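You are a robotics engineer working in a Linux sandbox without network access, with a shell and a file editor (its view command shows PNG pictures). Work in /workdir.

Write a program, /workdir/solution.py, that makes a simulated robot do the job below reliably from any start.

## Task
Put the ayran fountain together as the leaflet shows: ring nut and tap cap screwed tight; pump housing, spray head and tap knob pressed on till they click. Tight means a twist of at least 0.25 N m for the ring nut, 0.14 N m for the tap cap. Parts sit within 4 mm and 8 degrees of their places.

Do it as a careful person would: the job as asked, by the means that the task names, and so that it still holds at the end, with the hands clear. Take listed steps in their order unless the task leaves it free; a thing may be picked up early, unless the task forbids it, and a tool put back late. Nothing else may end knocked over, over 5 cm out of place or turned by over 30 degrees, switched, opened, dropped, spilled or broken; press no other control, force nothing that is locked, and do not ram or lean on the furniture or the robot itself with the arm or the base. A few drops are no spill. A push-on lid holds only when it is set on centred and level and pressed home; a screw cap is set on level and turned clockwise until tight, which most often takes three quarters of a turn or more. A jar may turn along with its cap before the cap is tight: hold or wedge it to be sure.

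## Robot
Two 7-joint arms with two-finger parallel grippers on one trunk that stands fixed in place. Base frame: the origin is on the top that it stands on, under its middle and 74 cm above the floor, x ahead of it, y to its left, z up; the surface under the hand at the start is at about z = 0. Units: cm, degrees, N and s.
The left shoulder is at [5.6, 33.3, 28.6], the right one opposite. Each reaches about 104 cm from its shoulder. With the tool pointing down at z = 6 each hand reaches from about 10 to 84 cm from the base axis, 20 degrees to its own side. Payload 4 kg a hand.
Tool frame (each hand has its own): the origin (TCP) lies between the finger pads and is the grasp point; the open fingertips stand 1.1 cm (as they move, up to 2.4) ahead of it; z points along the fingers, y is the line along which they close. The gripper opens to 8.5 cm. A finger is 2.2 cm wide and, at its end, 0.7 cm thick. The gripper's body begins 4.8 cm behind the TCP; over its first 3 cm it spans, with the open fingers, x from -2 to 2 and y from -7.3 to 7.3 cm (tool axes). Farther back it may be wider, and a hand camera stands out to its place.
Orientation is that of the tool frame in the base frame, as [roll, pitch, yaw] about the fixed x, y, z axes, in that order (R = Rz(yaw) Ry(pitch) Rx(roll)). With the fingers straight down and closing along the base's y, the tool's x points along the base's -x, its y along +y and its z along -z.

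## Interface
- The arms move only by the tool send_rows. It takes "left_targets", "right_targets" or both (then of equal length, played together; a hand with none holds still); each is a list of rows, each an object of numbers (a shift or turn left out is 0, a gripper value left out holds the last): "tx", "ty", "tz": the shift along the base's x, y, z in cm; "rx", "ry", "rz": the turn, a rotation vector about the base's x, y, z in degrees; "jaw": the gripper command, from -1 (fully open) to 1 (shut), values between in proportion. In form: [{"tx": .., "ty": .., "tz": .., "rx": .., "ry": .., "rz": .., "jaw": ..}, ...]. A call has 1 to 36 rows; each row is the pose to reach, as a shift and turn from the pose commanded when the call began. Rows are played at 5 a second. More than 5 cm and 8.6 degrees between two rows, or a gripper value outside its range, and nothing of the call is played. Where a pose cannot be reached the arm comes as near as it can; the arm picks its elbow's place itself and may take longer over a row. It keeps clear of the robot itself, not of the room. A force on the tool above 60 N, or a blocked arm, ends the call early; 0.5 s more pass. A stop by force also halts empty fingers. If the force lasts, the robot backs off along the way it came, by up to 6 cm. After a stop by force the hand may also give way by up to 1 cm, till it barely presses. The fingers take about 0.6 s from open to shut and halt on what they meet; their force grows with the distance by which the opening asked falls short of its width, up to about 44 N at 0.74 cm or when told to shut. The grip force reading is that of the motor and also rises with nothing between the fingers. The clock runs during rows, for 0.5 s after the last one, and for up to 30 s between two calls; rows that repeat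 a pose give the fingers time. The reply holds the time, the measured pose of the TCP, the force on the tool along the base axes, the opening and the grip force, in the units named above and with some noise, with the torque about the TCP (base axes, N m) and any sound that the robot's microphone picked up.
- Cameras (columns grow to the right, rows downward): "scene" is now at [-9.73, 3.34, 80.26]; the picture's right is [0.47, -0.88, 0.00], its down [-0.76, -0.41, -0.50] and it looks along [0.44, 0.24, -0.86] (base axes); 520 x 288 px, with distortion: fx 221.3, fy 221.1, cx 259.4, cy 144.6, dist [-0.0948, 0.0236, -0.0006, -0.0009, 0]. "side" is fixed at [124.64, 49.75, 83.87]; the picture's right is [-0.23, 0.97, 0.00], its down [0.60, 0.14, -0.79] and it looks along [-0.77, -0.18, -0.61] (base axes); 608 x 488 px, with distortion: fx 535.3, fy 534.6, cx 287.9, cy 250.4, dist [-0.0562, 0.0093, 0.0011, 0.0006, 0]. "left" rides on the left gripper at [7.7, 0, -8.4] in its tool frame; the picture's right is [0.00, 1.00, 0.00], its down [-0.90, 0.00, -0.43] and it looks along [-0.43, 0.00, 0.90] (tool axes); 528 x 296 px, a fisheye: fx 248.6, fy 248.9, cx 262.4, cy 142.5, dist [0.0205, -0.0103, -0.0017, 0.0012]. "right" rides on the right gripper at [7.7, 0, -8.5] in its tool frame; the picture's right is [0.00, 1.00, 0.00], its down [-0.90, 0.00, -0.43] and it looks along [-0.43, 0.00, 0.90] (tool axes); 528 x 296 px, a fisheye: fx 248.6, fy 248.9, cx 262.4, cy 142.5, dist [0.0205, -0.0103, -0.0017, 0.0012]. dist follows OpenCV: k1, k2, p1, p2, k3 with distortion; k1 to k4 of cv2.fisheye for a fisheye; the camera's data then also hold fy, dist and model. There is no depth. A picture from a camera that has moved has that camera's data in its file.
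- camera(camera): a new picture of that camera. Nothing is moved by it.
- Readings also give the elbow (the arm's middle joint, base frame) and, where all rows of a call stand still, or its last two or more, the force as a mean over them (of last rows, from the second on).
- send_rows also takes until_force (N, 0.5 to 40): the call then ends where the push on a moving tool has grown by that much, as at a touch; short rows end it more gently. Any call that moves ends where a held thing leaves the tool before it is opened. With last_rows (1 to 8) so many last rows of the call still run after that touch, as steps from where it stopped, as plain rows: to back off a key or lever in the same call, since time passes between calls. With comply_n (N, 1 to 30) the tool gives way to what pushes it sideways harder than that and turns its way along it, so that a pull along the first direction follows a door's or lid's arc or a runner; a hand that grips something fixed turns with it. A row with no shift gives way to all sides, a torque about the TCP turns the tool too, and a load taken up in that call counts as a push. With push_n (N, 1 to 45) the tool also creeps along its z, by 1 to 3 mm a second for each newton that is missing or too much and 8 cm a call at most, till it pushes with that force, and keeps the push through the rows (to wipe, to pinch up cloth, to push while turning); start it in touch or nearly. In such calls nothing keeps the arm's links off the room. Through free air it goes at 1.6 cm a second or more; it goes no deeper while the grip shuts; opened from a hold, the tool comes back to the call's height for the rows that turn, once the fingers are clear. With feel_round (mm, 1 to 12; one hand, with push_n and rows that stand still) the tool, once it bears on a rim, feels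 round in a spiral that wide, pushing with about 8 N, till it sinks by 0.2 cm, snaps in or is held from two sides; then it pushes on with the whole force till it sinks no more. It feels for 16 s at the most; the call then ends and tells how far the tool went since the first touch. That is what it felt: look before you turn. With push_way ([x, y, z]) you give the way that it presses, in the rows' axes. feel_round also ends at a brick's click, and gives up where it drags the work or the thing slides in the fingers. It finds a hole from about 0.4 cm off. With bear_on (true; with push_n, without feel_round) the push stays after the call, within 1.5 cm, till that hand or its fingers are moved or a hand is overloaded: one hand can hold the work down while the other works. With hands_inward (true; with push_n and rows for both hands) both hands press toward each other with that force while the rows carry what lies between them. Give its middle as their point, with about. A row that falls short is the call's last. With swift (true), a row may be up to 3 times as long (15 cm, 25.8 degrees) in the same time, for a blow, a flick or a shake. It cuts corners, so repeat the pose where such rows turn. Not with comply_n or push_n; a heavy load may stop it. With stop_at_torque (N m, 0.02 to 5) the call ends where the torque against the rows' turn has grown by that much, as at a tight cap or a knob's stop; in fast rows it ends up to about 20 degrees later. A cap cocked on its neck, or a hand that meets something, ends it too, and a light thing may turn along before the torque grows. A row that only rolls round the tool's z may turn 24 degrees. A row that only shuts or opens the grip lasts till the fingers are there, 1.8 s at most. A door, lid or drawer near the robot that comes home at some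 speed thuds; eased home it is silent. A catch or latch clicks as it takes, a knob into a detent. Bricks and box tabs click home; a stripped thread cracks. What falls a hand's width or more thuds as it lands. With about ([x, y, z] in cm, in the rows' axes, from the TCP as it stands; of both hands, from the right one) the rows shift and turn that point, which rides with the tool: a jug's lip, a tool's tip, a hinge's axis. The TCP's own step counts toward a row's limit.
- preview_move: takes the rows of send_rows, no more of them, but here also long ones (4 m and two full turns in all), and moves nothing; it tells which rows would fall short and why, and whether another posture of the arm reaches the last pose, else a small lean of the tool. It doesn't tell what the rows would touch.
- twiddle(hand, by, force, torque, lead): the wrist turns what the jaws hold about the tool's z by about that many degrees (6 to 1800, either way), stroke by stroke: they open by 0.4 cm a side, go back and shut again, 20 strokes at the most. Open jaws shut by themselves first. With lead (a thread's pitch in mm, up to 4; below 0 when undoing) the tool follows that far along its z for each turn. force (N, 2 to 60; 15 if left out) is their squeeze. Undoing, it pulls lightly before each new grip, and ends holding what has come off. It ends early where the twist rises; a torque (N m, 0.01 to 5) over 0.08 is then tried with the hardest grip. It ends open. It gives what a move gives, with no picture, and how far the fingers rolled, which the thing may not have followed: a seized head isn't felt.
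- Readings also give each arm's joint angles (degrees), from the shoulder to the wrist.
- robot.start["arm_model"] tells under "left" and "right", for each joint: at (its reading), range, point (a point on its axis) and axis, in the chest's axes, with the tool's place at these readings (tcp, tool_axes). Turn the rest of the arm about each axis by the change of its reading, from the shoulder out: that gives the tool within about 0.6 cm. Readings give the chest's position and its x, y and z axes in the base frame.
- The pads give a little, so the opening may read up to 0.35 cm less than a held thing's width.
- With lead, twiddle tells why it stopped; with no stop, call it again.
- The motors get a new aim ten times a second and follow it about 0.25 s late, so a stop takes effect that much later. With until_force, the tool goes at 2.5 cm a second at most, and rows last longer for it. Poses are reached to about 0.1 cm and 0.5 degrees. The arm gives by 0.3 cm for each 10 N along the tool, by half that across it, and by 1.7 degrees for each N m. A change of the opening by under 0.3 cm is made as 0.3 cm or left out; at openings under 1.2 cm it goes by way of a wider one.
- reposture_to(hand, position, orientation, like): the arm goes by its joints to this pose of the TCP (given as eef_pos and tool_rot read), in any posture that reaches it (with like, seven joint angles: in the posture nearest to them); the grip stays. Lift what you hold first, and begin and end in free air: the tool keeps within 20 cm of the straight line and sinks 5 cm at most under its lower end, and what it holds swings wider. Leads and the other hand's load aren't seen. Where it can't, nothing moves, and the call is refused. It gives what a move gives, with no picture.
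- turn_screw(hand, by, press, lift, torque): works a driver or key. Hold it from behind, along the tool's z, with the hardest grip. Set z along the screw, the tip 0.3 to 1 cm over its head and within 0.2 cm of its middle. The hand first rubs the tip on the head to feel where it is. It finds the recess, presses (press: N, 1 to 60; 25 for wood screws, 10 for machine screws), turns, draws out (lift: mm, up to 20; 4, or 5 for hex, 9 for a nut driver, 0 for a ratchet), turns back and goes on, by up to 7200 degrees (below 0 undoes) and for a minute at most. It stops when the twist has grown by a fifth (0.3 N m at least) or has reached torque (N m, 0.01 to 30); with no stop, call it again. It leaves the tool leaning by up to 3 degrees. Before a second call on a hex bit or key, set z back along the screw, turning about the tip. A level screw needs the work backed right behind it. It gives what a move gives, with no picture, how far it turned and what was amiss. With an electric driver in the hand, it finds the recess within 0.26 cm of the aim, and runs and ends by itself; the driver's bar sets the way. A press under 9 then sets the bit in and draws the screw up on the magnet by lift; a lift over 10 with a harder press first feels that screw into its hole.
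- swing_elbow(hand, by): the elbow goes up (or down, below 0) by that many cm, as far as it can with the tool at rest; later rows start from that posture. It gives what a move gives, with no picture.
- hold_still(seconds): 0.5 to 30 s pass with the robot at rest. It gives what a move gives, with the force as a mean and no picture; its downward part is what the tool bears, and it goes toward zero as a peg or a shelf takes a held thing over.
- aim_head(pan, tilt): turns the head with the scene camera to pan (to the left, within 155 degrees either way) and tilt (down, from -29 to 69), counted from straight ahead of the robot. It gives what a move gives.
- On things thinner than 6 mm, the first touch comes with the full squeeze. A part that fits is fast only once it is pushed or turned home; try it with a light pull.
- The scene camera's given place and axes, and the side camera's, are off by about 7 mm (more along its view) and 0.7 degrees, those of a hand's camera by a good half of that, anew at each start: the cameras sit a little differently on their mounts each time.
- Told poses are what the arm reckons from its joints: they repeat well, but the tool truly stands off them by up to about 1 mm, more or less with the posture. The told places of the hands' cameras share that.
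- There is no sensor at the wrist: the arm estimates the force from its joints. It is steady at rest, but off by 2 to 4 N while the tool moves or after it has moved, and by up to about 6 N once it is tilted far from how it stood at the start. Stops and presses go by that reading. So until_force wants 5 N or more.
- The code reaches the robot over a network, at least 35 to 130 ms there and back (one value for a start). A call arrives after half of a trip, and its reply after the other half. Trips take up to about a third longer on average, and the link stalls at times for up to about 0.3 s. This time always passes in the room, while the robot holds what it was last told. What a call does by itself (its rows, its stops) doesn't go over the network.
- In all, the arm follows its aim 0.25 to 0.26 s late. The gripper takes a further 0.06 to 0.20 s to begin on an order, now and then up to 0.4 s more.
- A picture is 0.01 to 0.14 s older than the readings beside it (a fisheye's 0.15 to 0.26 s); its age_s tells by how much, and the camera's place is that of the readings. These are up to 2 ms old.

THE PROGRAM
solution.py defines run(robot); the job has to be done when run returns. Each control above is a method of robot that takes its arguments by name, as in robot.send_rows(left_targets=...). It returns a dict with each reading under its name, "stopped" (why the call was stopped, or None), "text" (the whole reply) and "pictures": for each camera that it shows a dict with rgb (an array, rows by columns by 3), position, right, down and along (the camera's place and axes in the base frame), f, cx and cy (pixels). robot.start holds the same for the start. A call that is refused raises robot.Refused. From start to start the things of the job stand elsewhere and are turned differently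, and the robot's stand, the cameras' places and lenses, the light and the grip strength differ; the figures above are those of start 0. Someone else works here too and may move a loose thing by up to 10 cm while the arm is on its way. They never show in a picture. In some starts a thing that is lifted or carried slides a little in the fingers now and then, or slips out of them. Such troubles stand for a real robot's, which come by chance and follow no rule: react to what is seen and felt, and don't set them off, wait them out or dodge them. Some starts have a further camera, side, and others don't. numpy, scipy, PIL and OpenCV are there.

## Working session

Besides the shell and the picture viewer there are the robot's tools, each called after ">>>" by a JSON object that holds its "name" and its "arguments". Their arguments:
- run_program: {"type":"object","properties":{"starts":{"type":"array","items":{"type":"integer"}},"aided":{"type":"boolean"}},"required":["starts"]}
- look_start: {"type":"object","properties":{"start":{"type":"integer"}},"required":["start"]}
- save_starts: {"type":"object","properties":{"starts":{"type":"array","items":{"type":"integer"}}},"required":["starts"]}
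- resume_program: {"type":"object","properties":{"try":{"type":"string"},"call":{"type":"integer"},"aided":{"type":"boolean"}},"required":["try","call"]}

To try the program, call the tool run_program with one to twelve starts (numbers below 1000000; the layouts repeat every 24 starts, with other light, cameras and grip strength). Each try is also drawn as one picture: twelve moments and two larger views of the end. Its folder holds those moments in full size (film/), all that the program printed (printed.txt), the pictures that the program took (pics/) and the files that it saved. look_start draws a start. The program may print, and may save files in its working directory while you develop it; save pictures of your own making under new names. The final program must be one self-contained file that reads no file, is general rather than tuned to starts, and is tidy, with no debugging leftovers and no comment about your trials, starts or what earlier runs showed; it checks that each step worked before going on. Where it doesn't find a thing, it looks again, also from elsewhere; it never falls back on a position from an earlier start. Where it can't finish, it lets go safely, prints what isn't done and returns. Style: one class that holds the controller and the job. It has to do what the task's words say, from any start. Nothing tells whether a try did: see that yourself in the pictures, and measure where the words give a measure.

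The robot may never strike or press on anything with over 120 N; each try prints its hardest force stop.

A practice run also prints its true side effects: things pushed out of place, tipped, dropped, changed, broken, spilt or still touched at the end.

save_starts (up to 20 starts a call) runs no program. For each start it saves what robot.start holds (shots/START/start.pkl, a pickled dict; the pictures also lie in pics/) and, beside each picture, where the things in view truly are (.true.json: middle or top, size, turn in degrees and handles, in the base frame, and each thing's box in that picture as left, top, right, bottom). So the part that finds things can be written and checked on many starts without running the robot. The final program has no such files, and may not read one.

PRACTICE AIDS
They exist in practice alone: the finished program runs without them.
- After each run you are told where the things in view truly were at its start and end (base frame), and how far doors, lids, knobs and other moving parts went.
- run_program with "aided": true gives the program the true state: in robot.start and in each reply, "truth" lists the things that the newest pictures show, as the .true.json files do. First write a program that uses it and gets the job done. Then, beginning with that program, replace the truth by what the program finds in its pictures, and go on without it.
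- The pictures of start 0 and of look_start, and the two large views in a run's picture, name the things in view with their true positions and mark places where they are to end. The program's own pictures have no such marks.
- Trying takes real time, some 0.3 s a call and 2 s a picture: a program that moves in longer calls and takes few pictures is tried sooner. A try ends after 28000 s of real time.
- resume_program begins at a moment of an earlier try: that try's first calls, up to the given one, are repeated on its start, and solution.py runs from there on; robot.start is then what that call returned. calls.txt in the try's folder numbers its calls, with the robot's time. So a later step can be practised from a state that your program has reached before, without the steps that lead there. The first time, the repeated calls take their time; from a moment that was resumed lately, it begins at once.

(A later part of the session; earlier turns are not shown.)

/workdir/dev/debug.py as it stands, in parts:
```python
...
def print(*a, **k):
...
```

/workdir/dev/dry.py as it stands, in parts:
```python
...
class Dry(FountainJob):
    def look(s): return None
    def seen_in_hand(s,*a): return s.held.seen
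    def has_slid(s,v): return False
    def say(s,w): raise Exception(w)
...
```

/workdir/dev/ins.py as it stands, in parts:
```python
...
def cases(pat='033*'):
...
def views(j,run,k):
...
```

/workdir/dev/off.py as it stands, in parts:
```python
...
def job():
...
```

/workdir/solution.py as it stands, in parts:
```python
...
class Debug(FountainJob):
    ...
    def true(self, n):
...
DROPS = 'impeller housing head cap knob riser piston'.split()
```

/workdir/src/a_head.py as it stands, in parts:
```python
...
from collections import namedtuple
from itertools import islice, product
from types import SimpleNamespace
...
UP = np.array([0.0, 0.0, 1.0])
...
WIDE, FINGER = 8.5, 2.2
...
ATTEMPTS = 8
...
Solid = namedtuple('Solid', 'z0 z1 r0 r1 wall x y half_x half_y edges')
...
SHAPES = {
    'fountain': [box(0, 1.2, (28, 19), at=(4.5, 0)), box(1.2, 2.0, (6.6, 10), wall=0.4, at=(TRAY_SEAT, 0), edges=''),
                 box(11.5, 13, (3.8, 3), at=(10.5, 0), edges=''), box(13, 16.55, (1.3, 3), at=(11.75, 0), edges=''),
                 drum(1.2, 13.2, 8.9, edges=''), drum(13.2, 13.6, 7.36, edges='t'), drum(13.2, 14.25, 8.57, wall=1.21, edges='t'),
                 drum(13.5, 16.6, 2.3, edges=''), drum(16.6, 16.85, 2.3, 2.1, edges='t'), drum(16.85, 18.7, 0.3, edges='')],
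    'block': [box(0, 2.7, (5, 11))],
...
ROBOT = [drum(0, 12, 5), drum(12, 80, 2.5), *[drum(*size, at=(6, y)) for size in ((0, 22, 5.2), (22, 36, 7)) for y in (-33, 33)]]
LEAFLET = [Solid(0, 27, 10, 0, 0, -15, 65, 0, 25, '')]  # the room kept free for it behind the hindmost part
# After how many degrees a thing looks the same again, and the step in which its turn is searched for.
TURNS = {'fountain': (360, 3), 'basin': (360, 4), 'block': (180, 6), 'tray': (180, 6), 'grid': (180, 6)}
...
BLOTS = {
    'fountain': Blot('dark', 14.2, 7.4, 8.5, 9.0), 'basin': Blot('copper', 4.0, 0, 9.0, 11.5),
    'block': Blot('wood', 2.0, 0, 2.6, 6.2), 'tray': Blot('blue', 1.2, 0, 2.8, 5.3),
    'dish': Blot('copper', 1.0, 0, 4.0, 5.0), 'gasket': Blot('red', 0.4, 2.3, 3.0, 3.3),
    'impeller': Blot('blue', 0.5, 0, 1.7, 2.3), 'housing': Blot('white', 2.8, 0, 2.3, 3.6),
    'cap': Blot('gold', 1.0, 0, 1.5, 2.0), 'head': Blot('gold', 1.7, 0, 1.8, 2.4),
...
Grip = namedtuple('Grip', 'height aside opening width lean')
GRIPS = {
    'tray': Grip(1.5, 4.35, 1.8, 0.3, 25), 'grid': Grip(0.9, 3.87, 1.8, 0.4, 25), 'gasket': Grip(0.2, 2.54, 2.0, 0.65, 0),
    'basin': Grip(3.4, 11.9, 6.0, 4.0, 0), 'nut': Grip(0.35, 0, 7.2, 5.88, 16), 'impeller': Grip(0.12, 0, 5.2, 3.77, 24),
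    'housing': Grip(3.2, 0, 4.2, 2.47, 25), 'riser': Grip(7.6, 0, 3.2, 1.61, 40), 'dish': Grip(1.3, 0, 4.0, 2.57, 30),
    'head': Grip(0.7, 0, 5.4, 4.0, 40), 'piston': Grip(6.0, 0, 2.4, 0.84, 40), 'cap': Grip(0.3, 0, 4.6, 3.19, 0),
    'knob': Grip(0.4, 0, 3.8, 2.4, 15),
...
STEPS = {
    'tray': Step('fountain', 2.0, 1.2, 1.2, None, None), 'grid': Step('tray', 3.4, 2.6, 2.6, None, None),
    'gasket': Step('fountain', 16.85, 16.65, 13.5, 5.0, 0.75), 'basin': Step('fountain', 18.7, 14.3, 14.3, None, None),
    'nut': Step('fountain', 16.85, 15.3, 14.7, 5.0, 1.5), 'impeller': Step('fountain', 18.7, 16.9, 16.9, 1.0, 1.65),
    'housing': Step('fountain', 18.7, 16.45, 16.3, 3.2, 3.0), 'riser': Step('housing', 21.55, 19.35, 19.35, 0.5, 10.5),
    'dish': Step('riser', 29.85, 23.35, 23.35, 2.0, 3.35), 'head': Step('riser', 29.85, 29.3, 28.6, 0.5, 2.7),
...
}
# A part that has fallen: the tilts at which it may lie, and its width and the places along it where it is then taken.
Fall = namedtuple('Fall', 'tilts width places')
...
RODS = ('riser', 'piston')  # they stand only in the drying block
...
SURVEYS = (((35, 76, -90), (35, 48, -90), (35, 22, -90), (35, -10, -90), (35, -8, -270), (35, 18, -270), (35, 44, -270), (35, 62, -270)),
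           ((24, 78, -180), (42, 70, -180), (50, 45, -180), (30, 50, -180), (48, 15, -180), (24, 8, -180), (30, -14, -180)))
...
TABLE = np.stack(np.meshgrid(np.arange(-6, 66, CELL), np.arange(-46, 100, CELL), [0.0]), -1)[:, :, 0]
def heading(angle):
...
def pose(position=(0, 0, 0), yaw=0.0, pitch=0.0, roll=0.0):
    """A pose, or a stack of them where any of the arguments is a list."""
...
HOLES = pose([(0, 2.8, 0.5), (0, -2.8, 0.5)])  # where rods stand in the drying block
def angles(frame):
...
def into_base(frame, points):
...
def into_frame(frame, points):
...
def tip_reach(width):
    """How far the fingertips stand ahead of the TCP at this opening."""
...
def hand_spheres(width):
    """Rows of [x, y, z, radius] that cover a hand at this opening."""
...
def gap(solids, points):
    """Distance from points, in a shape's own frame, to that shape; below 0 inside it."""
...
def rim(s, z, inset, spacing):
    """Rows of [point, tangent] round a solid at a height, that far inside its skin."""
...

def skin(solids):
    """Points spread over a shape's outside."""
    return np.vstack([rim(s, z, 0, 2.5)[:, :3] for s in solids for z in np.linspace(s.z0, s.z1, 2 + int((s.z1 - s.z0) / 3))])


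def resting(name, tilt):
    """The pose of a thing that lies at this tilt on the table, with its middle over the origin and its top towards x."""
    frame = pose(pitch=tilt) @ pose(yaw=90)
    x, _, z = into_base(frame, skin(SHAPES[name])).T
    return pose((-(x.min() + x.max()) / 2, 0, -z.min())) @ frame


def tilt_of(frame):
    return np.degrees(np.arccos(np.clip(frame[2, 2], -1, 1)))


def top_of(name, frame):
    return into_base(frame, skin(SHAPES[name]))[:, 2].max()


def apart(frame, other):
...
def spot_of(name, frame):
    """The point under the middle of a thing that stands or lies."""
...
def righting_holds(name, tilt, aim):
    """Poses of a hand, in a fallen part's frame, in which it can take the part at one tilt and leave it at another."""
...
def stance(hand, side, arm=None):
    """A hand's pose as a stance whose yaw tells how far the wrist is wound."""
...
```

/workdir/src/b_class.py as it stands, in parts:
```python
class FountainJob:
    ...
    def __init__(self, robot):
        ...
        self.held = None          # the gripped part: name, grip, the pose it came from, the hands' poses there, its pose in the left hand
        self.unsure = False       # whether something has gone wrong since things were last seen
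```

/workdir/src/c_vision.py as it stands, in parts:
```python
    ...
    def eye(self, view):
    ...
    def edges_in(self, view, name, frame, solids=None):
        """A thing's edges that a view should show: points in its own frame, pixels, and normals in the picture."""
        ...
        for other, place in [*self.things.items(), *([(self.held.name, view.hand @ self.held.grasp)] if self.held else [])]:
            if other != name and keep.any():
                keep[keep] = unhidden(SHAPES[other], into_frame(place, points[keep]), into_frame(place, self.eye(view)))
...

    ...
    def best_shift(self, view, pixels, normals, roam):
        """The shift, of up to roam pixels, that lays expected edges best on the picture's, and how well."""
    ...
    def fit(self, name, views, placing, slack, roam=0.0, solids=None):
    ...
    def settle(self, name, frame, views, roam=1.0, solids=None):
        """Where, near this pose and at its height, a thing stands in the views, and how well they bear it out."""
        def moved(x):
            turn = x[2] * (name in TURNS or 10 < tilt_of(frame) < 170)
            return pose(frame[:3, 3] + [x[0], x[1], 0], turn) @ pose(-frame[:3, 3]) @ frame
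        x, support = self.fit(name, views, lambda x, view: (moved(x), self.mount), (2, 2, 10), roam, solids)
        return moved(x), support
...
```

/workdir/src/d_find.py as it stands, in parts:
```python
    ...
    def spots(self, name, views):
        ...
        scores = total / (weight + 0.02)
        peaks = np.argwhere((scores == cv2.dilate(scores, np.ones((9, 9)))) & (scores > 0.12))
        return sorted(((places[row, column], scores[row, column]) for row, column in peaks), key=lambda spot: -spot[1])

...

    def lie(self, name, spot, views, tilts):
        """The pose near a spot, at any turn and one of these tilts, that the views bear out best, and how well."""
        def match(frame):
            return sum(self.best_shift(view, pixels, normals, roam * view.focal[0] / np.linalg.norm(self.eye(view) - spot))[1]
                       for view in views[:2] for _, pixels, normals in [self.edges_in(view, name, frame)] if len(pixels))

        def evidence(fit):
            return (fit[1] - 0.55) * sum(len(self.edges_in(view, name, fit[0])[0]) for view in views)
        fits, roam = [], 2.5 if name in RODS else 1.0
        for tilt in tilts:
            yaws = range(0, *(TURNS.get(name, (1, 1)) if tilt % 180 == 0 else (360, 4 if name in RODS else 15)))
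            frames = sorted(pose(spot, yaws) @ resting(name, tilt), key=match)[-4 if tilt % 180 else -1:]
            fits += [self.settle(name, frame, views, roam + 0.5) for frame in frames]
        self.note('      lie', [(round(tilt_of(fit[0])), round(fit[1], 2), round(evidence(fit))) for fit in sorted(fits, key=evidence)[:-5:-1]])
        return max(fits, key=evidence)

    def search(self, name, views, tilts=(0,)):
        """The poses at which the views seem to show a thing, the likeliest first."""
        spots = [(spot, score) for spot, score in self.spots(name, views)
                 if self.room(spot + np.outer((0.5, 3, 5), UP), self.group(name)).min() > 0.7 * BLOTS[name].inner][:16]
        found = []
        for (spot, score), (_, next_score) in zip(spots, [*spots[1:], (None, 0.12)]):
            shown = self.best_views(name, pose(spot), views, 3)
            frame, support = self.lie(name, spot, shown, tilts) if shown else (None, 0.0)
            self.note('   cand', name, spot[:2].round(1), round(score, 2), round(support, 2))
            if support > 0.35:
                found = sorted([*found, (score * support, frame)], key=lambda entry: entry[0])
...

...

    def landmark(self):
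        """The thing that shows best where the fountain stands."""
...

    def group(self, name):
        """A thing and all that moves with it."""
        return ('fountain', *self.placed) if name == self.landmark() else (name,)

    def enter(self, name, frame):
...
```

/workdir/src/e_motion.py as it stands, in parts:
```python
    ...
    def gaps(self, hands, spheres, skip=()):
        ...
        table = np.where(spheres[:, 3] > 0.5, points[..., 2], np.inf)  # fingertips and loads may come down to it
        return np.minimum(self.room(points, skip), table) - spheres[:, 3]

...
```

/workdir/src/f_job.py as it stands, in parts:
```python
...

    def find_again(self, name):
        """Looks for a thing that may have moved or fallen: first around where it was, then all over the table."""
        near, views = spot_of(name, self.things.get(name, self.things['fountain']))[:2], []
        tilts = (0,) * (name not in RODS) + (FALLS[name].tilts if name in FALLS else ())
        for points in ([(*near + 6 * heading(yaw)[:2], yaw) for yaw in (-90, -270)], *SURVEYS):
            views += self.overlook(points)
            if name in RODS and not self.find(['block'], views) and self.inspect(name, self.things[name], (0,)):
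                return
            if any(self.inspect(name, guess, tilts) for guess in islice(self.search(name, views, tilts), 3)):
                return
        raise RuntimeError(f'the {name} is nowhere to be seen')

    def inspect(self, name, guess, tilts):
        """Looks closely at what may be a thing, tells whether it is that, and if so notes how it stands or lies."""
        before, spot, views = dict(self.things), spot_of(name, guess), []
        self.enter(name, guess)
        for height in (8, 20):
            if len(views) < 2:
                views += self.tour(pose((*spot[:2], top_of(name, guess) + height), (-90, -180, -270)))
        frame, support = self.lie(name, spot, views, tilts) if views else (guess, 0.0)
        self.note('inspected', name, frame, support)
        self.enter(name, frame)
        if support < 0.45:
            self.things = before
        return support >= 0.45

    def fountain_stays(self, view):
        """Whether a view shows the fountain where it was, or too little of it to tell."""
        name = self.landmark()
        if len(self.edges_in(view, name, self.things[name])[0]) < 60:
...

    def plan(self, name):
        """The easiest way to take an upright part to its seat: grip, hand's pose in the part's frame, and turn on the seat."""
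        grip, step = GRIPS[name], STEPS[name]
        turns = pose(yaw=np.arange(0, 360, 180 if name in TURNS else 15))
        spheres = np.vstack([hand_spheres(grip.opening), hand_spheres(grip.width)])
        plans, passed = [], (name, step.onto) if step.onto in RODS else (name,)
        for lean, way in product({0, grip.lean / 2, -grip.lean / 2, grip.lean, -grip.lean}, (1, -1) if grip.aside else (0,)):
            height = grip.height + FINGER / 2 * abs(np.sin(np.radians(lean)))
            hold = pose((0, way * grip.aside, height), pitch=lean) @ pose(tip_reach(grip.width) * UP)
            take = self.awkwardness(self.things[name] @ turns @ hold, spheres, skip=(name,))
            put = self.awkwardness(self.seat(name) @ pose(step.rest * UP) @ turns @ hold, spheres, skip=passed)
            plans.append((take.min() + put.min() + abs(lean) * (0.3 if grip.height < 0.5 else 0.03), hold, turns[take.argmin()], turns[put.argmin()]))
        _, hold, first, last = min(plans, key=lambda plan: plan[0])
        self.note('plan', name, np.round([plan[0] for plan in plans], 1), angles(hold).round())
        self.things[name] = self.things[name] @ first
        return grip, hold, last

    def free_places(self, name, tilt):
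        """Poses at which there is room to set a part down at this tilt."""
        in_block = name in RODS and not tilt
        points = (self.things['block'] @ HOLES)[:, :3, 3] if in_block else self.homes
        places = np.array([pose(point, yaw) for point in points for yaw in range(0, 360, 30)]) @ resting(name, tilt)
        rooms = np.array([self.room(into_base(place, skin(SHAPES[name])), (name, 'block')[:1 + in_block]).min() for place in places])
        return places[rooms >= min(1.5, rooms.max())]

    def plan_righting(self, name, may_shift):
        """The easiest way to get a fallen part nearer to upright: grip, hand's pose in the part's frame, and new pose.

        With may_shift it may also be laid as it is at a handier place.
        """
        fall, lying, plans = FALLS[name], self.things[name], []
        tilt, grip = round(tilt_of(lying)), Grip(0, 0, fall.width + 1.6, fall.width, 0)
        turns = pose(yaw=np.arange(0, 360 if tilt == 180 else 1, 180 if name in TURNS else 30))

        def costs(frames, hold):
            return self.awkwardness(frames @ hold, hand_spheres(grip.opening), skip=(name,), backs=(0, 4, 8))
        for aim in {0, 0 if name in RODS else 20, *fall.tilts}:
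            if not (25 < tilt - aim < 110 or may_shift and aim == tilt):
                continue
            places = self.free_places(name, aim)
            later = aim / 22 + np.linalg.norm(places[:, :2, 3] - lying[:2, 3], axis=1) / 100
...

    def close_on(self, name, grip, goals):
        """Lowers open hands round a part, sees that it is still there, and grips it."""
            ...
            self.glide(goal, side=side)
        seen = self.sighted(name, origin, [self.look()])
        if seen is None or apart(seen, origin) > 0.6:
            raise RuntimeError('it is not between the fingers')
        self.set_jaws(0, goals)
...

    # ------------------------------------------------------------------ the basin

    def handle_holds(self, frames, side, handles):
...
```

View /workdir/tmp/m.png

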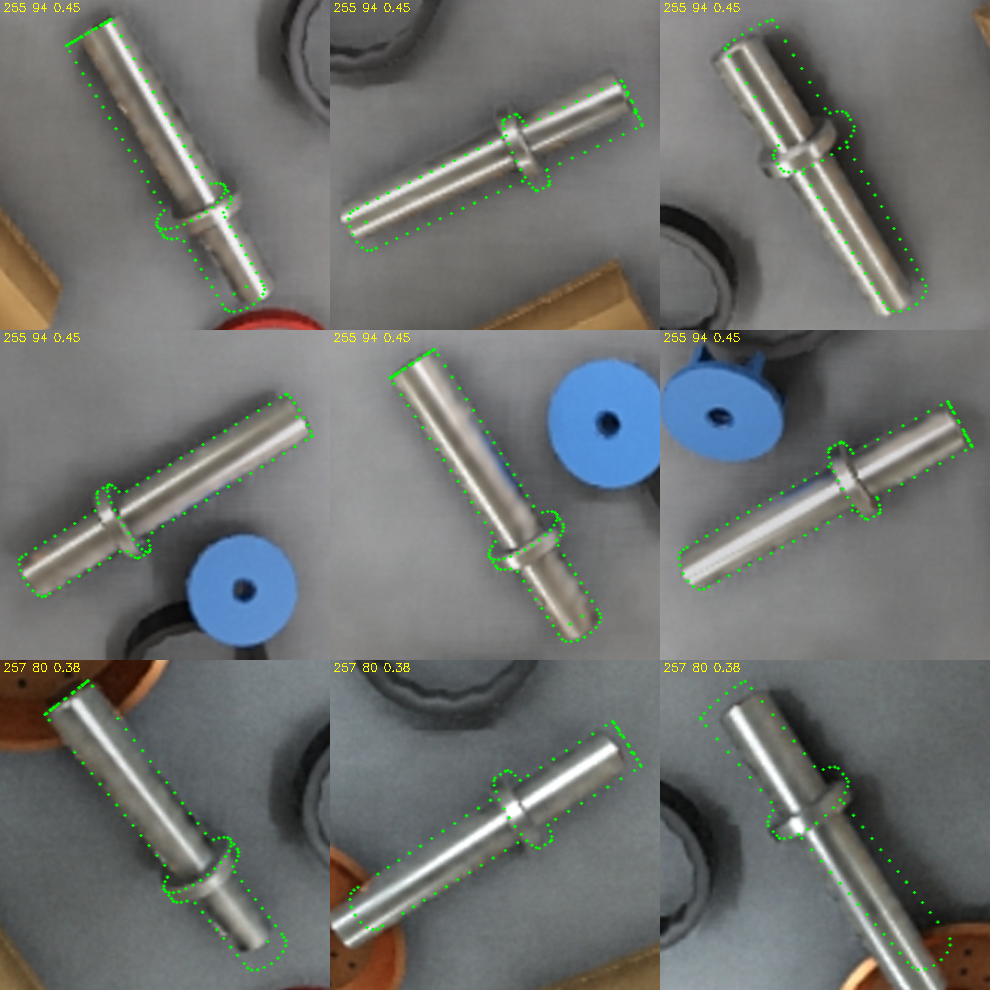

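```bash
cd /workdir; cat > dev/ed.py <<'EOF'
def edit(path, pairs):
    path = '/workdir/src/' + path; s = open(path).read()
    for a, b in pairs:
        assert s.count(a) == 1, (path, a, s.count(a))
        s = s.replace(a, b)
    open(path, 'w').write(s)
def between(path, a, b, new):
    path = '/workdir/src/' + path; s = open(path).read(); i = s.index(a); k = s.index(b, i) if b else len(s)
    open(path, 'w').write(s[:i] + new + s[k:])
EOF
cd dev; python - <<'EOF'
from ed import *
between('a_head.py', "# A part that has fallen", "RODS =", '''# A part that has fallen: the tilt at which it lies on its side, its width then, and the places along it where it is taken.
Fall = namedtuple('Fall', 'tilt width places')
FALLS = {
    'tray': Fall(90, 5.6, (1.1,)), 'grid': Fall(90, 4.55, (0.6,)), 'nut': Fall(90, 5.88, (0.75,)),
    'impeller': Fall(103, 3.77, (0.4,)), 'housing': Fall(90, 5.4, (1.5,)), 'riser': Fall(94, 1.61, (5.8, 7.5, 9.2)),
    'head': Fall(90, 4.0, (1.5,)), 'piston': Fall(90, 0.84, (5.2, 7.0)), 'cap': Fall(90, 3.19, (0.8,)), 'knob': Fall(90, 2.4, (1.0,)),
}
''')
edit('a_head.py', [
("LEAFLET = [Solid(0, 27, 10, 0, 0, -15, 65, 0, 25, '')]", "LEAFLET = [Solid(0, 27, 10, 0, 0, -45, 65, 30, 25, '')]"),
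('''def skin(solids):
    """Points spread over a shape's outside."""
    return np.vstack([rim(s, z, 0, 2.5)[:, :3] for s in solids for z in''', '''@cache
def skin(name):
    """Points spread over a thing's outside."""
    return np.vstack([rim(s, z, 0, 2.5)[:, :3] for s in SHAPES[name] for z in'''),
("into_base(frame, skin(SHAPES[name])).T", "into_base(frame, skin(name)).T"),
("into_base(frame, skin(SHAPES[name]))[:, 2]", "into_base(frame, skin(name))[:, 2]"),
("from itertools import", "from functools import cache\nfrom itertools import"),
])
edit('e_motion.py', [("skin(SHAPES[name])", "skin(name)")])
edit('f_job.py', [("skin(SHAPES[name])", "skin(name)")])
edit('c_vision.py', [
("            if other != name and keep.any():", "            if other != name and keep.any() and gap(SHAPES[other], into_frame(place, points)).min() < 12:"),
])
between('d_find.py', "    def lie(self", "    def search(self", '''    def lie(self, name, spot, views, tilts):
        """The pose near a spot, at any turn and about one of these tilts, that the views bear out best, and how well."""
        roam = 2.5 if name in RODS else 1.0

        def placed(x):
            return pose(spot + [x[0], x[1], 0], x[2]) @ resting(name, x[3])

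        def match(x):
            return sum(self.best_shift(view, pixels, normals, roam * view.focal[0] / np.linalg.norm(self.eye(view) - spot))[1]
                       for view in views[:2] for _, pixels, normals in [self.edges_in(view, name, placed(x))] if len(pixels))

        def refined(x):
            free = np.array([1, 1, 1, x[3] % 180 > 0])
            for shift in (roam + 0.5, 0.3):
                change, support = self.fit(name, views, lambda d, view: (placed(x + d * free), self.mount), (2, 2, 10, 10), shift)
                x = x + change * free
            points = sum(len(self.edges_in(view, name, placed(x))[0]) for view in views)
            return (support - 0.4) * points if not free[3] or 7 < x[3] < 173 else -np.inf, placed(x), support
        fits = []
        for tilt in tilts:
            yaws = range(0, *(TURNS.get(name, (1, 1)) if tilt % 180 == 0 else (360, 5 if name in RODS else 20)))
            fits += map(refined, sorted((np.array([0, 0, yaw, tilt]) for yaw in yaws), key=match)[-3 if tilt % 180 else -1:])
        self.note('      lie', [(round(tilt_of(fit[1])), round(float(fit[2]), 2), round(max(fit[0], -999))) for fit in sorted(fits, key=lambda f: f[0])[:-5:-1]])
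        return max(fits, key=lambda fit: fit[0])[1:]

''')
EOF
cat > ins2.py <<'EOF'
from ins import *
from multiprocessing import Pool
def one(c):
    run,n,k,at,tr,tt,s0=c
    j=job(); vs=views(j,run,k); L=[]; j.note=lambda *w: L.append(w[1]); t0=time.time()
    tilts=(75,90,105) if n in RODS else range(0,181,20)
    F,s=j.lie(n,at*[1,1,0],vs,tilts); e=np.linalg.norm((spot_of(n,F)-tr)[:2])
    real=np.linalg.norm((at-tr)[:2])<3
    return f"{run[-3:]} p{k} {n} {'true '+str(tt) if real else 'FALSE'} got {tilt_of(F):.0f} s {s:.2f} (was {s0}) e {e:.2f} n{len(vs)} "+' '.join(f'{a}:{b:.2f}/{e}' for a,b,e in L[-1])+f' {time.time()-t0:.0f}s'
if __name__=='__main__':
    C=[c for c in cases(sys.argv[1]) if (c[3][0]>12 and c[3][2]<0.1)]
    with Pool(os.cpu_count()) as p:
        for l in p.imap(one,C): print(l)
EOF
nproc; OMP_NUM_THREADS=1 python ins2.py '033*'
```

```text
2
255 p32 impeller true 150 got 155 s 0.67 (was 0.51) e 0.36 n3 155:0.67/53 155:0.67/51 156:0.66/51 155:0.67/50 15s
255 p404 housing true 0 got 0 s 0.88 (was 0.88) e 0.13 n3 0:0.88/287 157:0.38/-9 180:0.38/-11 157:0.35/-23 14s
255 p420 housing true 0 got 0 s 0.92 (was 0.92) e 0.14 n3 0:0.92/313 165:0.35/-23 180:0.34/-28 159:0.31/-40 20s
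255 p489 cap true 0 got 0 s 0.98 (was 0.98) e 0.12 n3 0:0.98/176 180:0.62/90 149:0.50/42 149:0.50/41 13s
255 p504 cap true 0 got 0 s 0.96 (was 0.96) e 0.16 n3 0:0.96/169 180:0.61/88 149:0.54/56 149:0.54/56 10s
255 p518 knob true 90 got 73 s 0.76 (was 0.82) e 0.22 n2 73:0.76/55 93:0.81/48 82:0.79/46 73:0.74/42 9s
255 p527 knob true 0 got 0 s 0.99 (was 0.98) e 0.19 n3 0:0.99/102 87:0.51/22 88:0.51/20 88:0.50/20 8s
255 p546 riser true 94 got 95 s 0.47 (was 0.45) e 0.42 n3 95:0.47/21 95:0.47/20 93:0.40/-1 98:0.40/-1 8s
255 p559 riser FALSE got 92 s 0.28 (was 0.23) e 14.89 n3 92:0.28/-11 92:0.28/-11 99:0.21/-33 104:0.22/-36 6s
255 p562 riser true 94 got 91 s 0.46 (was 0.46) e 0.17 n3 91:0.46/19 94:0.38/-6 90:0.37/-9 95:0.37/-10 6s
255 p572 riser FALSE got 90 s 0.24 (was 0.2) e 33.92 n3 90:0.24/-27 91:0.28/-32 94:0.23/-32 91:0.28/-34 5s
255 p575 riser FALSE got 81 s 0.29 (was 0.31) e 47.20 n3 81:0.29/-21 102:0.27/-23 85:0.23/-27 108:0.25/-27 6s
255 p618 riser FALSE got 91 s 0.25 (was 0.16) e 34.03 n3 91:0.25/-20 91:0.25/-27 92:0.25/-31 93:0.22/-36 5s
255 p649 piston FALSE got 102 s 0.26 (was 0.1) e 21.59 n3 102:0.26/-10 105:0.26/-24 88:0.24/-24 77:0.27/-28 5s
256 p24 impeller true 0 got 0 s 0.85 (was 0.85) e 0.09 n3 0:0.85/135 19:0.41/2 73:0.37/-8 136:0.34/-14 9s
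256 p40 impeller true 0 got 0 s 0.85 (was 0.85) e 0.07 n3 0:0.85/132 89:0.40/0 130:0.39/-2 124:0.38/-4 8s
256 p56 housing true 25 got 25 s 0.92 (was 0.38) e 0.50 n3 25:0.92/317 25:0.92/317 25:0.92/317 25:0.92/317 14s
256 p75 housing FALSE got 59 s 0.22 (was 0.14) e 66.40 n3 59:0.22/-61 56:0.18/-72 99:0.20/-75 151:0.12/-91 14s
257 p24 impeller true 103 got 102 s 0.74 (was 0.73) e 0.02 n3 102:0.74/70 102:0.74/70 102:0.73/67 103:0.71/66 12s
257 p48 housing true 0 got 0 s 0.89 (was 0.89) e 0.11 n3 0:0.89/291 159:0.33/-33 180:0.32/-34 156:0.32/-37 15s
257 p76 housing FALSE got 0 s 0.00 (was 0.0) e 107.00 n1 180:0.00/0 160:0.00/0 160:0.00/0 160:0.00/0 1s
257 p79 housing FALSE got 100 s 0.33 (was 0.16) e 61.23 n3 100:0.33/-34 107:0.24/-81 83:0.16/-117 166:0.13/-117 15s
257 p95 head true 180 got 180 s 0.83 (was 0.82) e 0.06 n3 180:0.83/161 167:0.70/112 166:0.68/105 165:0.66/97 13s
257 p103 head true 90 got 90 s 0.80 (was 0.8) e 0.09 n2 90:0.80/84 90:0.80/84 90:0.80/84 90:0.65/55 9s
257 p112 head true 0 got 0 s 0.92 (was 0.92) e 0.08 n3 0:0.92/159 146:0.54/52 146:0.54/51 53:0.56/49 10s
257 p127 cap true 0 got 0 s 0.97 (was 0.97) e 0.04 n3 0:0.97/154 180:0.61/80 150:0.50/35 150:0.49/34 11s
257 p218 riser FALSE got 82 s 0.23 (was 0.23) e 60.29 n2 82:0.23/-12 104:0.22/-16 108:0.22/-21 113:0.21/-21 4s
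257 p221 riser true 80 got 81 s 0.58 (was 0.39) e 0.07 n3 81:0.58/59 81:0.45/16 81:0.43/11 98:0.41/2 6s
257 p224 riser FALSE got 104 s 0.20 (was 0.18) e 22.92 n3 104:0.20/-53 100:0.19/-58 80:0.21/-64 96:0.18/-64 7s
257 p250 riser FALSE got 88 s 0.28 (was 0.2) e 40.77 n3 88:0.28/-28 88:0.28/-31 97:0.28/-32 97:0.22/-35 5s
257 p253 riser FALSE got 92 s 0.28 (was 0.14) e 49.88 n3 92:0.28/-37 96:0.20/-55 78:0.24/-55 110:0.19/-57 6s
257 p282 riser FALSE got 85 s 0.28 (was 0.17) e 42.95 n3 85:0.28/-31 90:0.24/-37 89:0.24/-38 90:0.23/-39 5s
257 p319 piston true 75 got 74 s 0.77 (was 0.55) e 0.03 n3 74:0.77/87 74:0.77/87 74:0.77/87 92:0.56/32 5s
257 p347 piston FALSE got 93 s 0.58 (was 0.42) e 21.12 n3 93:0.58/25 93:0.54/22 101:0.48/12 93:0.48/12 5s
257 p356 piston FALSE got 78 s 0.43 (was 0.22) e 21.89 n3 78:0.43/5 121:0.42/3 96:0.40/-1 78:0.40/-1 5s
260 p24 impeller true 0 got 0 s 0.87 (was 0.87) e 0.14 n3 0:0.87/137 127:0.42/4 108:0.42/4 134:0.39/-2 11s
260 p94 housing true 30 got 30 s 0.92 (was 0.41) e 0.55 n2 30:0.92/211 30:0.92/210 30:0.91/209 30:0.91/209 9s
260 p107 head true 0 got 0 s 0.90 (was 0.89) e 0.15 n3 0:0.90/143 29:0.62/65 51:0.55/48 154:0.53/45 11s
260 p122 head true 0 got 0 s 0.90 (was 0.9) e 0.12 n3 0:0.90/152 50:0.54/44 147:0.52/42 50:0.54/42 13s
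260 p138 cap true 180 got 180 s 0.83 (was 0.83) e 0.07 n3 180:0.83/172 0:0.83/121 167:0.62/91 147:0.56/63 12s
260 p148 cap true 90 got 91 s 0.78 (was 0.78) e 0.13 n3 91:0.78/119 91:0.78/116 91:0.77/116 91:0.73/112 12s
260 p158 cap true 0 got 0 s 0.97 (was 0.97) e 0.10 n3 0:0.97/165 180:0.61/88 150:0.51/43 150:0.51/42 11s
260 p173 knob true 180 got 180 s 0.87 (was 0.85) e 0.12 n3 180:0.87/98 43:0.67/45 44:0.66/44 43:0.65/41 11s
260 p182 knob true 90 got 92 s 0.93 (was 0.72) e 0.07 n3 92:0.93/88 92:0.93/88 92:0.93/88 92:0.93/88 11s
260 p220 riser FALSE got 91 s 0.47 (was 0.42) e 30.03 n3 91:0.47/19 91:0.47/19 94:0.43/7 98:0.42/4 5s
260 p222 riser FALSE got 100 s 0.28 (was 0.24) e 23.14 n2 100:0.28/-20 100:0.28/-21 89:0.20/-35 90:0.19/-38 7s
260 p233 riser FALSE got 90 s 0.00 (was 0.0) e 51.98 n3 105:0.00/-1 90:0.00/-1 90:0.00/-1 90:0.00/-2 1s
260 p249 riser FALSE got 105 s 0.28 (was 0.23) e 20.40 n2 105:0.28/-14 105:0.28/-15 104:0.27/-16 100:0.27/-18 7s
260 p252 riser FALSE got 95 s 0.44 (was 0.24) e 49.15 n3 95:0.44/2 95:0.36/-2 102:0.32/-4 125:0.28/-14 7s
260 p266 riser FALSE got 89 s 0.46 (was 0.41) e 30.09 n3 89:0.46/14 89:0.45/14 81:0.45/14 89:0.45/14 6s
260 p283 riser FALSE got 104 s 0.28 (was 0.3) e 20.57 n2 104:0.28/-16 147:0.26/-17 95:0.23/-23 51:0.29/-27 6s
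260 p286 riser FALSE got 119 s 0.34 (was 0.19) e 49.95 n3 119:0.34/-8 92:0.24/-8 120:0.34/-8 95:0.27/-13 6s
260 p296 riser FALSE got 88 s 0.00 (was 0.0) e 55.85 n1 90:0.00/0 88:0.00/0 87:0.00/0 90:0.00/0 1s
260 p316 piston true 90 got 91 s 0.81 (was 0.66) e 0.05 n3 91:0.81/77 91:0.81/77 91:0.81/77 91:0.81/76 6s
260 p322 piston FALSE got 76 s 0.31 (was 0.19) e 26.25 n2 76:0.31/-9 75:0.31/-10 80:0.26/-12 110:0.29/-15 4s
260 p325 piston FALSE got 93 s 0.45 (was 0.35) e 36.27 n3 93:0.45/7 93:0.45/7 93:0.44/6 93:0.44/5 4s
260 p327 piston FALSE got 88 s 0.31 (was 0.22) e 25.17 n2 88:0.31/-6 76:0.32/-8 99:0.25/-10 75:0.28/-11 4s
260 p344 piston FALSE got 93 s 0.48 (was 0.46) e 36.41 n3 93:0.48/11 93:0.48/11 93:0.48/11 93:0.48/11 4s
260 p351 piston FALSE got 106 s 0.34 (was 0.28) e 25.27 n2 106:0.34/-6 113:0.33/-6 113:0.31/-7 122:0.29/-9 4s
```

```bash
cd /workdir/dev; python - <<'EOF'
from ed import *
between('d_find.py', "    def lie(self", "    def landmark(self", '''    def lie(self, name, spot, views, tilts):
        """The pose near a spot, at any turn and about one of these tilts, that the views bear out best, and how well."""
        roam, rests = 2.5 if name in RODS else 1.0, rests_of(name)

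        def placed(x):
            return pose(spot + [x[0], x[1], 0], x[2]) @ resting(name, x[3])

        def match(x):
            return sum(self.best_shift(view, pixels, normals, roam * view.focal[0] / np.linalg.norm(self.eye(view) - spot))[1]
                       for view in views[:2] for _, pixels, normals in [self.edges_in(view, name, placed(x))] if len(pixels))

        def refined(x):
            for shift in (roam + 0.5, 0.3):
                free = np.array([1, 1, 1, x[3] not in rests])
                change, support = self.fit(name, views, lambda d, view: (placed(x + d * free), self.mount), (2, 2, 10, 10), shift)
                x = x + change * free
                x[3] = next((rest for rest in rests if abs(x[3] - rest) < 6), np.clip(x[3], 0, 180))
            return (support - 0.4) * sum(len(self.edges_in(view, name, placed(x))[0]) for view in views), placed(x), support
        fits = []
        for tilt in tilts:
            yaws = range(0, *(TURNS.get(name, (1, 1)) if tilt % 180 == 0 else (360, 5 if name in RODS else 20)))
            fits += map(refined, sorted((np.array([0, 0, yaw, tilt]) for yaw in yaws), key=match)[-3 if tilt % 180 else -1:])
        self.note('      lie', [(round(tilt_of(fit[1])), round(float(fit[2]), 2), round(fit[0])) for fit in sorted(fits, key=lambda f: f[0])[:-5:-1]])
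        return max(fits, key=lambda fit: fit[0])[1:]

    def search(self, name, views, last=None):
        """The poses at which the views seem to show a thing, the likeliest first.

        A lost thing is likelier near the point where it was last, and may have fallen over or lean on another.
        """
        lost = last is not None
        spots = [(score / (1 + np.linalg.norm(spot - last) / 20) if lost else score, spot) for spot, score in self.spots(name, views)
                 if self.room(spot + np.outer((0.5, 3, 5), UP), self.group(name)).min() > (0.2 if lost else 0.7 * BLOTS[name].inner)]
        spots, found = sorted(spots, key=lambda entry: -entry[0])[:8 if lost else 16], []
        for (score, spot), (next_score, _) in zip(spots, [*spots[1:], (0.04 if lost else 0.12, None)]):
            shown = self.best_views(name, pose(spot), views, 3)
            frame, support = self.lie(name, spot, shown, rests_of(name) if lost else (0,)) if shown else (None, 0.0)
            self.note('   cand', name, spot[:2].round(1), round(score, 2), round(support, 2))
            if support > (0.2 if lost else 0.35):
                found = sorted([*found, (score * support, frame)], key=lambda entry: entry[0])
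            while found and found[-1][0] > next_score:
                yield found.pop()[1]

    def room(self, points, skip=()):
        """The distance from points to the robot's stand or the nearest of the known things."""
        gaps = [gap(SHAPES[name], into_frame(frame, points)) for name, frame in self.things.items() if name not in skip]
        return np.min([gap(ROBOT, points), *gaps], 0)

''')
edit('d_find.py', [
("""        return ('fountain', *self.placed) if name == self.landmark() else (name,)
""", """        if name == self.landmark():
            return 'fountain', *self.placed
        return name, *(rod for rod in RODS if name == 'block' and rod in self.things and rod not in self.placed)
"""),
("& (scores > 0.12))", "& (scores > 0.12) & (TABLE[..., 0] > self.hindmost - 10))"),
])
edit('e_motion.py', [
("        return np.minimum(self.room(points, skip), table) - spheres[:, 3]", "        return np.min([self.room(points, skip), gap(LEAFLET, points - [self.hindmost, 0, 0]), table], 0) - spheres[:, 3]"),
])
edit('a_head.py', [
('''def tilt_of(frame):''', '''def rests_of(name):
    """The tilts at which a thing can rest on the table by itself."""
    if name in RODS:
        return (FALLS[name].tilt,)
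    return (0, FALLS[name].tilt, 180) if name in FALLS else (0,)


def tilt_of(frame):'''),
])
edit('b_class.py', [("        self.unsure = False ", "        self.dice = np.random.default_rng(0)  # varies the choice among equally good grips on a fallen part\n        self.unsure = False ")])
edit('c_vision.py', [
("""        def moved(x):
            turn = x[2] * (name in TURNS or 10 < tilt_of(frame) < 170)
            return pose(frame[:3, 3] + [x[0], x[1], 0], turn) @ pose(-frame[:3, 3]) @ frame
""", """        def moved(x):
            return pose([x[0], x[1], 0]) @ frame @ pose(yaw=x[2] * (name in TURNS))
"""),
])
between('f_job.py', "    def find_again(self", "    def fountain_stays(self", '''    def find_again(self, name):
        """Looks for a thing that may have moved or fallen: first around where it was, then all over the table."""
        last, views = spot_of(name, self.things.get(name, self.things['fountain'])), []
        tilts = range(70, 120, 10) if name in RODS else range(0, 181 if name in FALLS else 1, 20)
        for points in ([(*(last + 6 * heading(yaw))[:2], yaw) for yaw in (-90, -270)], *SURVEYS):
            views += self.overlook(points)
            if name in RODS and not self.find(['block'], views) and self.inspect(name, self.things[name], (0,)):
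                return
            if any(self.inspect(name, guess, tilts) for guess in islice(self.search(name, views, last), 2)):
                return
        self.things[name] = pose(last)
        raise RuntimeError(f'the {name} is nowhere to be seen')

    def inspect(self, name, guess, tilts):
        """Looks closely at what may be a thing, tells whether it is that, and if so notes how it stands or lies."""
        before, spot, views = dict(self.things), spot_of(name, guess), []
        self.enter(name, guess)
        for height in (8, 20):
            if len(views) < 2:
                views += self.tour(pose((*spot[:2], top_of(name, guess) + height), (-90, -180, -270)))
        frame, support = self.lie(name, spot, views, tilts) if len(views) > 1 else (guess, 0.0)
        self.note('inspected', name, frame, support)
        self.enter(name, frame)
        found = support > (0.62 if name == 'piston' else 0.42)  # any bright line looks a little like the piston
        if not found:
            self.things = before
        return found

''')
edit('f_job.py', [("        self.things[name] = pose(last)\n", "")])
between('f_job.py', "    def plan(self, name):", "    def close_on(self", '''    def plan(self, name):
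        """The easiest way to hold a part: the hand's pose in the part's frame, and the part's turns at both ends."""
        grip, step = GRIPS[name], STEPS[name]
        turns = pose(yaw=np.arange(0, 360, 180 if name in TURNS else 15))
        spheres = np.vstack([hand_spheres(grip.opening), hand_spheres(grip.width)])
        plans, passed = [], (name, step.onto) if step.onto in RODS else (name,)
        for lean, way in product({0, grip.lean / 2, -grip.lean / 2, grip.lean, -grip.lean}, (1, -1) if grip.aside else (0,)):
            height = grip.height + FINGER / 2 * abs(np.sin(np.radians(lean)))
            hold = pose((0, way * grip.aside, height), pitch=lean) @ pose(tip_reach(grip.width) * UP)
            take = self.awkwardness(self.things[name] @ turns @ hold, spheres, skip=(name,))
            put = self.awkwardness(self.seat(name) @ pose(step.rest * UP) @ turns @ hold, spheres, skip=passed)
            plans.append((take.min() + put.min() + abs(lean) * (0.3 if grip.height < 0.5 else 0.03), hold, turns[take.argmin()], turns[put.argmin()]))
        best = min(plans, key=lambda plan: plan[0])
        self.note('plan', name, np.round([plan[0] for plan in plans], 1), angles(best[1]).round())
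        return best[1:]

    def take(self, name):
        """Picks a part up, and returns the turn with which it is to be set on."""
        grip = GRIPS[name]
        top = top_of(name, np.eye(4))
        for _ in range(4):
            self.set_right(name)
            hold, turn, final_turn = self.plan(name)
            expected = self.things[name] @ turn
            view = self.look_from(expected @ hold @ pose((max(top + 2.5, 6.5 - expected[2, 3]) - grip.height) * UP), grip.opening)
            seen = self.sighted(name, expected, [view])
            if seen is None:
                self.find_again(name)
                continue
            self.things[name] = seen
            if apart(seen, expected) < 0.6:
                self.glide(seen @ hold @ pose((top - grip.height + 1.0) * UP))
                self.pick(name, grip, hold)
                return final_turn
        raise RuntimeError('it would not stay in sight')

    def pick(self, name, grip, hold):
        """Takes the open hand to this pose in a part's frame, grips the part and lifts it."""
        self.close_on(name, grip, {'left': self.things[name] @ hold})
        self.glide(pose(3 * UP) @ self.hand(), 1.0)
        self.note('lifted', name)
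        self.glide(self.hand() @ pose(5 * UP))

''')
edit('f_job.py', [
("""        seen = self.sighted(name, origin, [self.look()])
        if seen is None or apart(seen, origin) > 0.6:
""", """        seen = self.sighted(name, origin, [self.look()]) if tilt_of(origin) < 1 else origin
        if seen is None or apart(seen, origin) > 0.6:
"""),
("""    # ------------------------------------------------------------------ the basin
""", '''    # ------------------------------------------------------------------ a part that has fallen over

    def free_places(self, name, tilt):
        """Poses at which there is room to set a part down at this tilt."""
        in_block = name in RODS and not tilt
        points = (self.things['block'] @ HOLES)[:, :3, 3] if in_block else self.homes
        places = np.array([pose(point, yaw) for point in points for yaw in range(0, 360, 30)]) @ resting(name, tilt)
        rooms = np.array([self.room(into_base(place, skin(name)), (name, 'block') if in_block else (name,)).min() for place in places])
        return places[rooms >= min(1.5, rooms.max())]

    def plan_righting(self, name, grip, may_shift):
        """The easiest way to get a fallen part nearer to upright: its turn, the hand's pose in its frame, and its new pose.

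        With may_shift it may instead be laid down at a handier place, as a rod has to be that leans on something.
        """
        lying, rests, plans = self.things[name], rests_of(name), []
        tilt = round(tilt_of(lying))
        turns = pose(yaw=np.arange(0, 360 if tilt == 180 else 1, 180 if name in TURNS else 30))

        def costs(frames, hold):
            return self.awkwardness(frames @ hold, hand_spheres(grip.opening), skip=(name,), backs=(0, 4, 8))
        if name in RODS:
            aims = rests * (may_shift or tilt not in rests) + (0,) * (tilt in rests)
        else:
            aims = [aim for aim in (20, *rests) if -25 < tilt - aim < 112 and (may_shift or aim < max(tilt - 25, 21))]
        for aim in aims:
            places = self.free_places(name, aim)
            later = aim / 22 + np.linalg.norm(places[:, :2, 3] - lying[:2, 3], axis=1) / 100
            if aim > 20:
                later += np.min([costs(places, hold) for hold in righting_holds(name, aim, max(aim - 90, 0))[2::3]], 0)
            for hold in righting_holds(name, tilt, aim):
                take, put = costs(lying @ turns, hold), costs(places, hold) + later
                plans.append((take.min() + put.min() + self.dice.random() / 2, turns[take.argmin()], hold, places[put.argmin()]))
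        cost, turn, hold, place = min(plans, key=lambda plan: plan[0])
        self.note('righting', name, tilt, round(tilt_of(place)), 'cost', round(cost, 1), costs((lying @ turn)[None], hold).round(1), stance(lying @ turn @ hold, 'left').round(), stance(place @ hold, 'left').round())
        return turn, hold, place

    def set_right(self, name):
        """Stands a part up if it has fallen over, by up to a quarter turn for each grip."""
        for count in range(5):
            if tilt_of(self.things[name]) < 1:
                return
            grip = Grip(0, 0, FALLS[name].width + 2, FALLS[name].width, 0)
            turn, hold, place = self.plan_righting(name, grip, not count)
            self.things[name] = self.things[name] @ turn
            self.travel(self.things[name] @ hold @ pose(6 * UP), width=grip.opening)
            self.pick(name, grip, hold)
            self.hover(pose(3 * UP) @ place)
            if not self.lower(place) and name in RODS and tilt_of(place) < 1:
                raise RuntimeError('it would not go into the block')
            self.let_go(place)
            self.find_again(name)
        raise RuntimeError('it would not stay upright')

    # ------------------------------------------------------------------ the basin
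'''),
])
EOF
cd ..; cat > dev/xr.py <<'EOF'


def run(robot):
    try: go(robot)
    except Exception: print(traceback.format_exc())


def go(robot):
    """the real job, with level drops (as a slip makes them) before each of the parts named"""
    j = Debug(robot); rng = np.random.default_rng(int(robot.start['pictures']['left']['rgb'].sum()) % 9999)
    j.persist(j.survey)
    j.say = lambda w: print(f'[{j.calls}] SAY', w)
    def cycle(n):
        if j.unsure: j.find_again(n); j.unsure = False
        j.take(n); j.look(); print('RECOVERED', n, j.true(n))
        o = j.held.origin; h = rng.uniform(4, 15)
        j.carry(pose([*rng.normal(0, 0.3 + h / 15, 2), h - j.load()[2, 3]]) @ j.load() @ pose((0, 0, 0), 0, *rng.normal(0, TILT, 2)))
        try: j.set_jaws(GRIPS[n].width + 0.6)
        except RuntimeError: pass
        j.call('hold_still', seconds=1.5)
        j.free_hands(); j.unsure = True
        j.travel(pose(o[:3, 3] + 30 * UP, -180), width=WIDE); j.look()
        print('DROP', n, round(h), j.true(n))
    global ATTEMPTS
    for n in STEPS:
        j.stage = n; ATTEMPTS = 3
        for k in range(DROPS.get(n, 0)):
            if not j.persist(cycle, n): print('FAILED', n, j.true(n)); j.persist(j.free_hands); break
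        if not j.persist(j.fit_part, n):
            print('FAILED fit', n, j.true(n)); j.persist(j.free_hands)
            if n not in ('head', 'dish'): break
    print('END', j.now['clock'], j.calls)
EOF
cat > dev/xr.sh <<'EOF'
cd /workdir; dev/mk.sh; cat dev/xr.py >> solution.py; echo "DROPS = dict($1); TILT = ${2:-4}" >> solution.py
EOF
dev/xr.sh "riser=3, piston=3, cap=2, head=1, knob=2"; cd dev; python dry.py 0 2>&1 | tail -30
```

```text
1330 solution.py
layout 0
    plan tray [ 18.4  19.    1.3   1.7  68.4  37.2   1.3   1.7 101.7  59.8] [  0. -12.   0.]
Traceback (most recent call last):
  File "/workdir/dev/dry.py", line 61, in <module>
    print('layout',k); t=time.time(); j.run(); print('  time',round(rb.t),'calls',rb.n,'cpu',round(time.time()-t),'views',j.nv,j.nc)
                                      ~~~~~^^
  File "built", line 1217, in run
  File "built", line 1204, in persist
  File "/workdir/dev/dry.py", line 54, in fit_part
    s.stage=name; s.robot.grip=GRIPS[name].width; super().fit_part(name)
                                                  ~~~~~~~~~~~~~~~~^^^^^^
  File "built", line 1191, in fit_part
  File "built", line 964, in put
  File "built", line 821, in fountain_stays
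  File "built", line 418, in edges_in
  File "built", line 406, in eye
AttributeError: 'NoneType' object has no attribute 'camera'
```

```bash
cd /workdir/dev; sed -i 's/    def seen_in_hand(s,\*a): return s.held.seen/    def fountain_stays(s,v): return True/; s/    def has_slid(s,v): return False/    def line_up(s,v): pass/' dry.py; sed -i "s/        for n in names:\n            for m/XX/" dry.py; (python dry.py 0 1 2 3 4 5 6 7 8 9 10 11 > ../tmp/dry1.txt 2>&1 &) ; python dry.py 12 13 14 15 16 17 18 19 20 21 22 23 > ../tmp/dry2.txt 2>&1; sleep 5; cat ../tmp/dry1.txt ../tmp/dry2.txt | cut -c1-150 | tr '\n' '|' | sed 's/layout/\nlayout/g; s/  */ /g'
```

```text
layout 12| plan impeller [5.1 9.3 6.8 6.6 9.5] [0. 0. 0.]| housing travel left [ 26.2 29.5 23.9 -195. 0. 0. ] cost 39 gap 0.7|The fountain is put together.| time 556 calls 249 cpu 12 views 8 6|
layout 13| plan impeller [5.1 9.3 6.8 6.6 9.6] [0. 0. 0.]| housing travel left [ 24.9 27.3 23.9 -195. 0. 0. ] cost 39 gap 0.7|The fountain is put together.| time 559 calls 250 cpu 10 views 8 6|
layout 14| plan impeller [5.1 9.3 6.8 6.6 9.5] [0. 0. 0.]| housing travel left [ 26.9 26.7 23.9 -195. 0. 0. ] cost 39 gap 0.7|The fountain is put together.| time 566 calls 253 cpu 8 views 8 6|
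layout 15| plan impeller [5.1 9.3 6.7 6.6 9.5] [0. 0. 0.]| housing travel left [ 26.6 23.1 23.9 -210. 0. 0. ] cost 39 gap 0.7|The fountain is put together.| time 559 calls 250 cpu 8 views 8 6|
layout 16| plan impeller [5.1 9.3 6.7 6.6 9.5] [0. 0. 0.]| housing travel left [ 28.1 24.9 23.9 -195. 0. 0. ] cost 39 gap 0.7|The fountain is put together.| time 563 calls 251 cpu 8 views 8 6|
layout 17| plan impeller [5.1 9.3 6.7 6.7 9.5] [0. 0. 0.]| housing travel left [ 34.1 24.8 23.9 -195. 0. 0. ] cost 39 gap 0.7|The fountain is put together.| time 560 calls 251 cpu 8 views 8 6|
layout 18| plan impeller [5.1 9.3 6.7 6.6 9.5] [0. 0. 0.]| housing travel left [ 31.7 24.8 23.9 -210. 0. 0. ] cost 39 gap 0.7|The fountain is put together.| time 557 calls 250 cpu 10 views 8 6|
layout 19| plan impeller [5.1 9.3 6.7 6.7 9.5] [0. 0. 0.]| housing travel left [ 28.5 27.3 23.9 -195. 0. 0. ] cost 39 gap 0.7|The fountain is put together.| time 562 calls 251 cpu 10 views 8 6|
layout 20| plan impeller [5.1 9.3 6.7 6.6 9.5] [0. 0. 0.]| housing travel left [ 28.2 26.4 23.9 -195. 0. 0. ] cost 39 gap 0.7|The fountain is put together.| time 560 calls 250 cpu 8 views 8 6|
layout 21| plan impeller [5.1 9.3 6.7 6.7 9.5] [0. 0. 0.]| housing travel left [ 31.2 26.4 23.9 -195. 0. 0. ] cost 39 gap 0.7|The fountain is put together.| time 547 calls 247 cpu 8 views 8 6|
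layout 22| plan impeller [5.1 9.3 6.7 6.7 9.5] [0. 0. 0.]| housing travel left [ 27. 27.2 23.9 -195. 0. 0. ] cost 39 gap 0.7|The fountain is put together.| time 559 calls 250 cpu 12 views 8 6|
layout 23| plan impeller [5.1 9.3 6.7 6.6 9.5] [0. 0. 0.]| housing travel left [ 31.2 27.4 23.9 -195. 0. 0. ] cost 39 gap 0.7|The fountain is put together.| time 556 calls 249 cpu 9 views 8 6|
```

```bash
cd /workdir; sleep 20; cat tmp/dry1.txt | grep -v 'plan impeller\|gap 0.7' | cut -c1-150 | tr '\n' '|' | sed 's/layout/\nlayout/g; s/  */ /g'; dev/xr.sh "riser=3, piston=3, cap=2, head=1, knob=2"
```

```text
layout 0|The fountain is put together.| time 560 calls 250 cpu 12 views 8 6|
layout 1|The fountain is put together.| time 557 calls 249 cpu 10 views 8 6|
layout 2|The fountain is put together.| time 568 calls 254 cpu 11 views 8 6|
layout 3|The fountain is put together.| time 553 calls 248 cpu 11 views 8 6|
layout 4|The fountain is put together.| time 562 calls 252 cpu 11 views 8 6|
layout 5|The fountain is put together.| time 554 calls 249 cpu 12 views 8 6|
layout 6| handier [ 6 0 15] 14.8 4.0| plan nut [13.8 11.1 7.4 16.8 5.5] [ 0. -8. 0.]|The fountain is put together.| time 592 calls 264 cpu 16 views 8 6|
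layout 7|The fountain is put together.| time 561 calls 251 cpu 11 views 8 6|
layout 8|The fountain is put together.| time 564 calls 254 cpu 7 views 8 6|
layout 9|The fountain is put together.| time 559 calls 250 cpu 9 views 8 6|
layout 10|The fountain is put together.| time 548 calls 246 cpu 10 views 8 6|
layout 11| handier [3 3 0] 4.3 2.9|The fountain is put together.| time 592 calls 263 cpu 10 views 8 6|1330 solution.py
```

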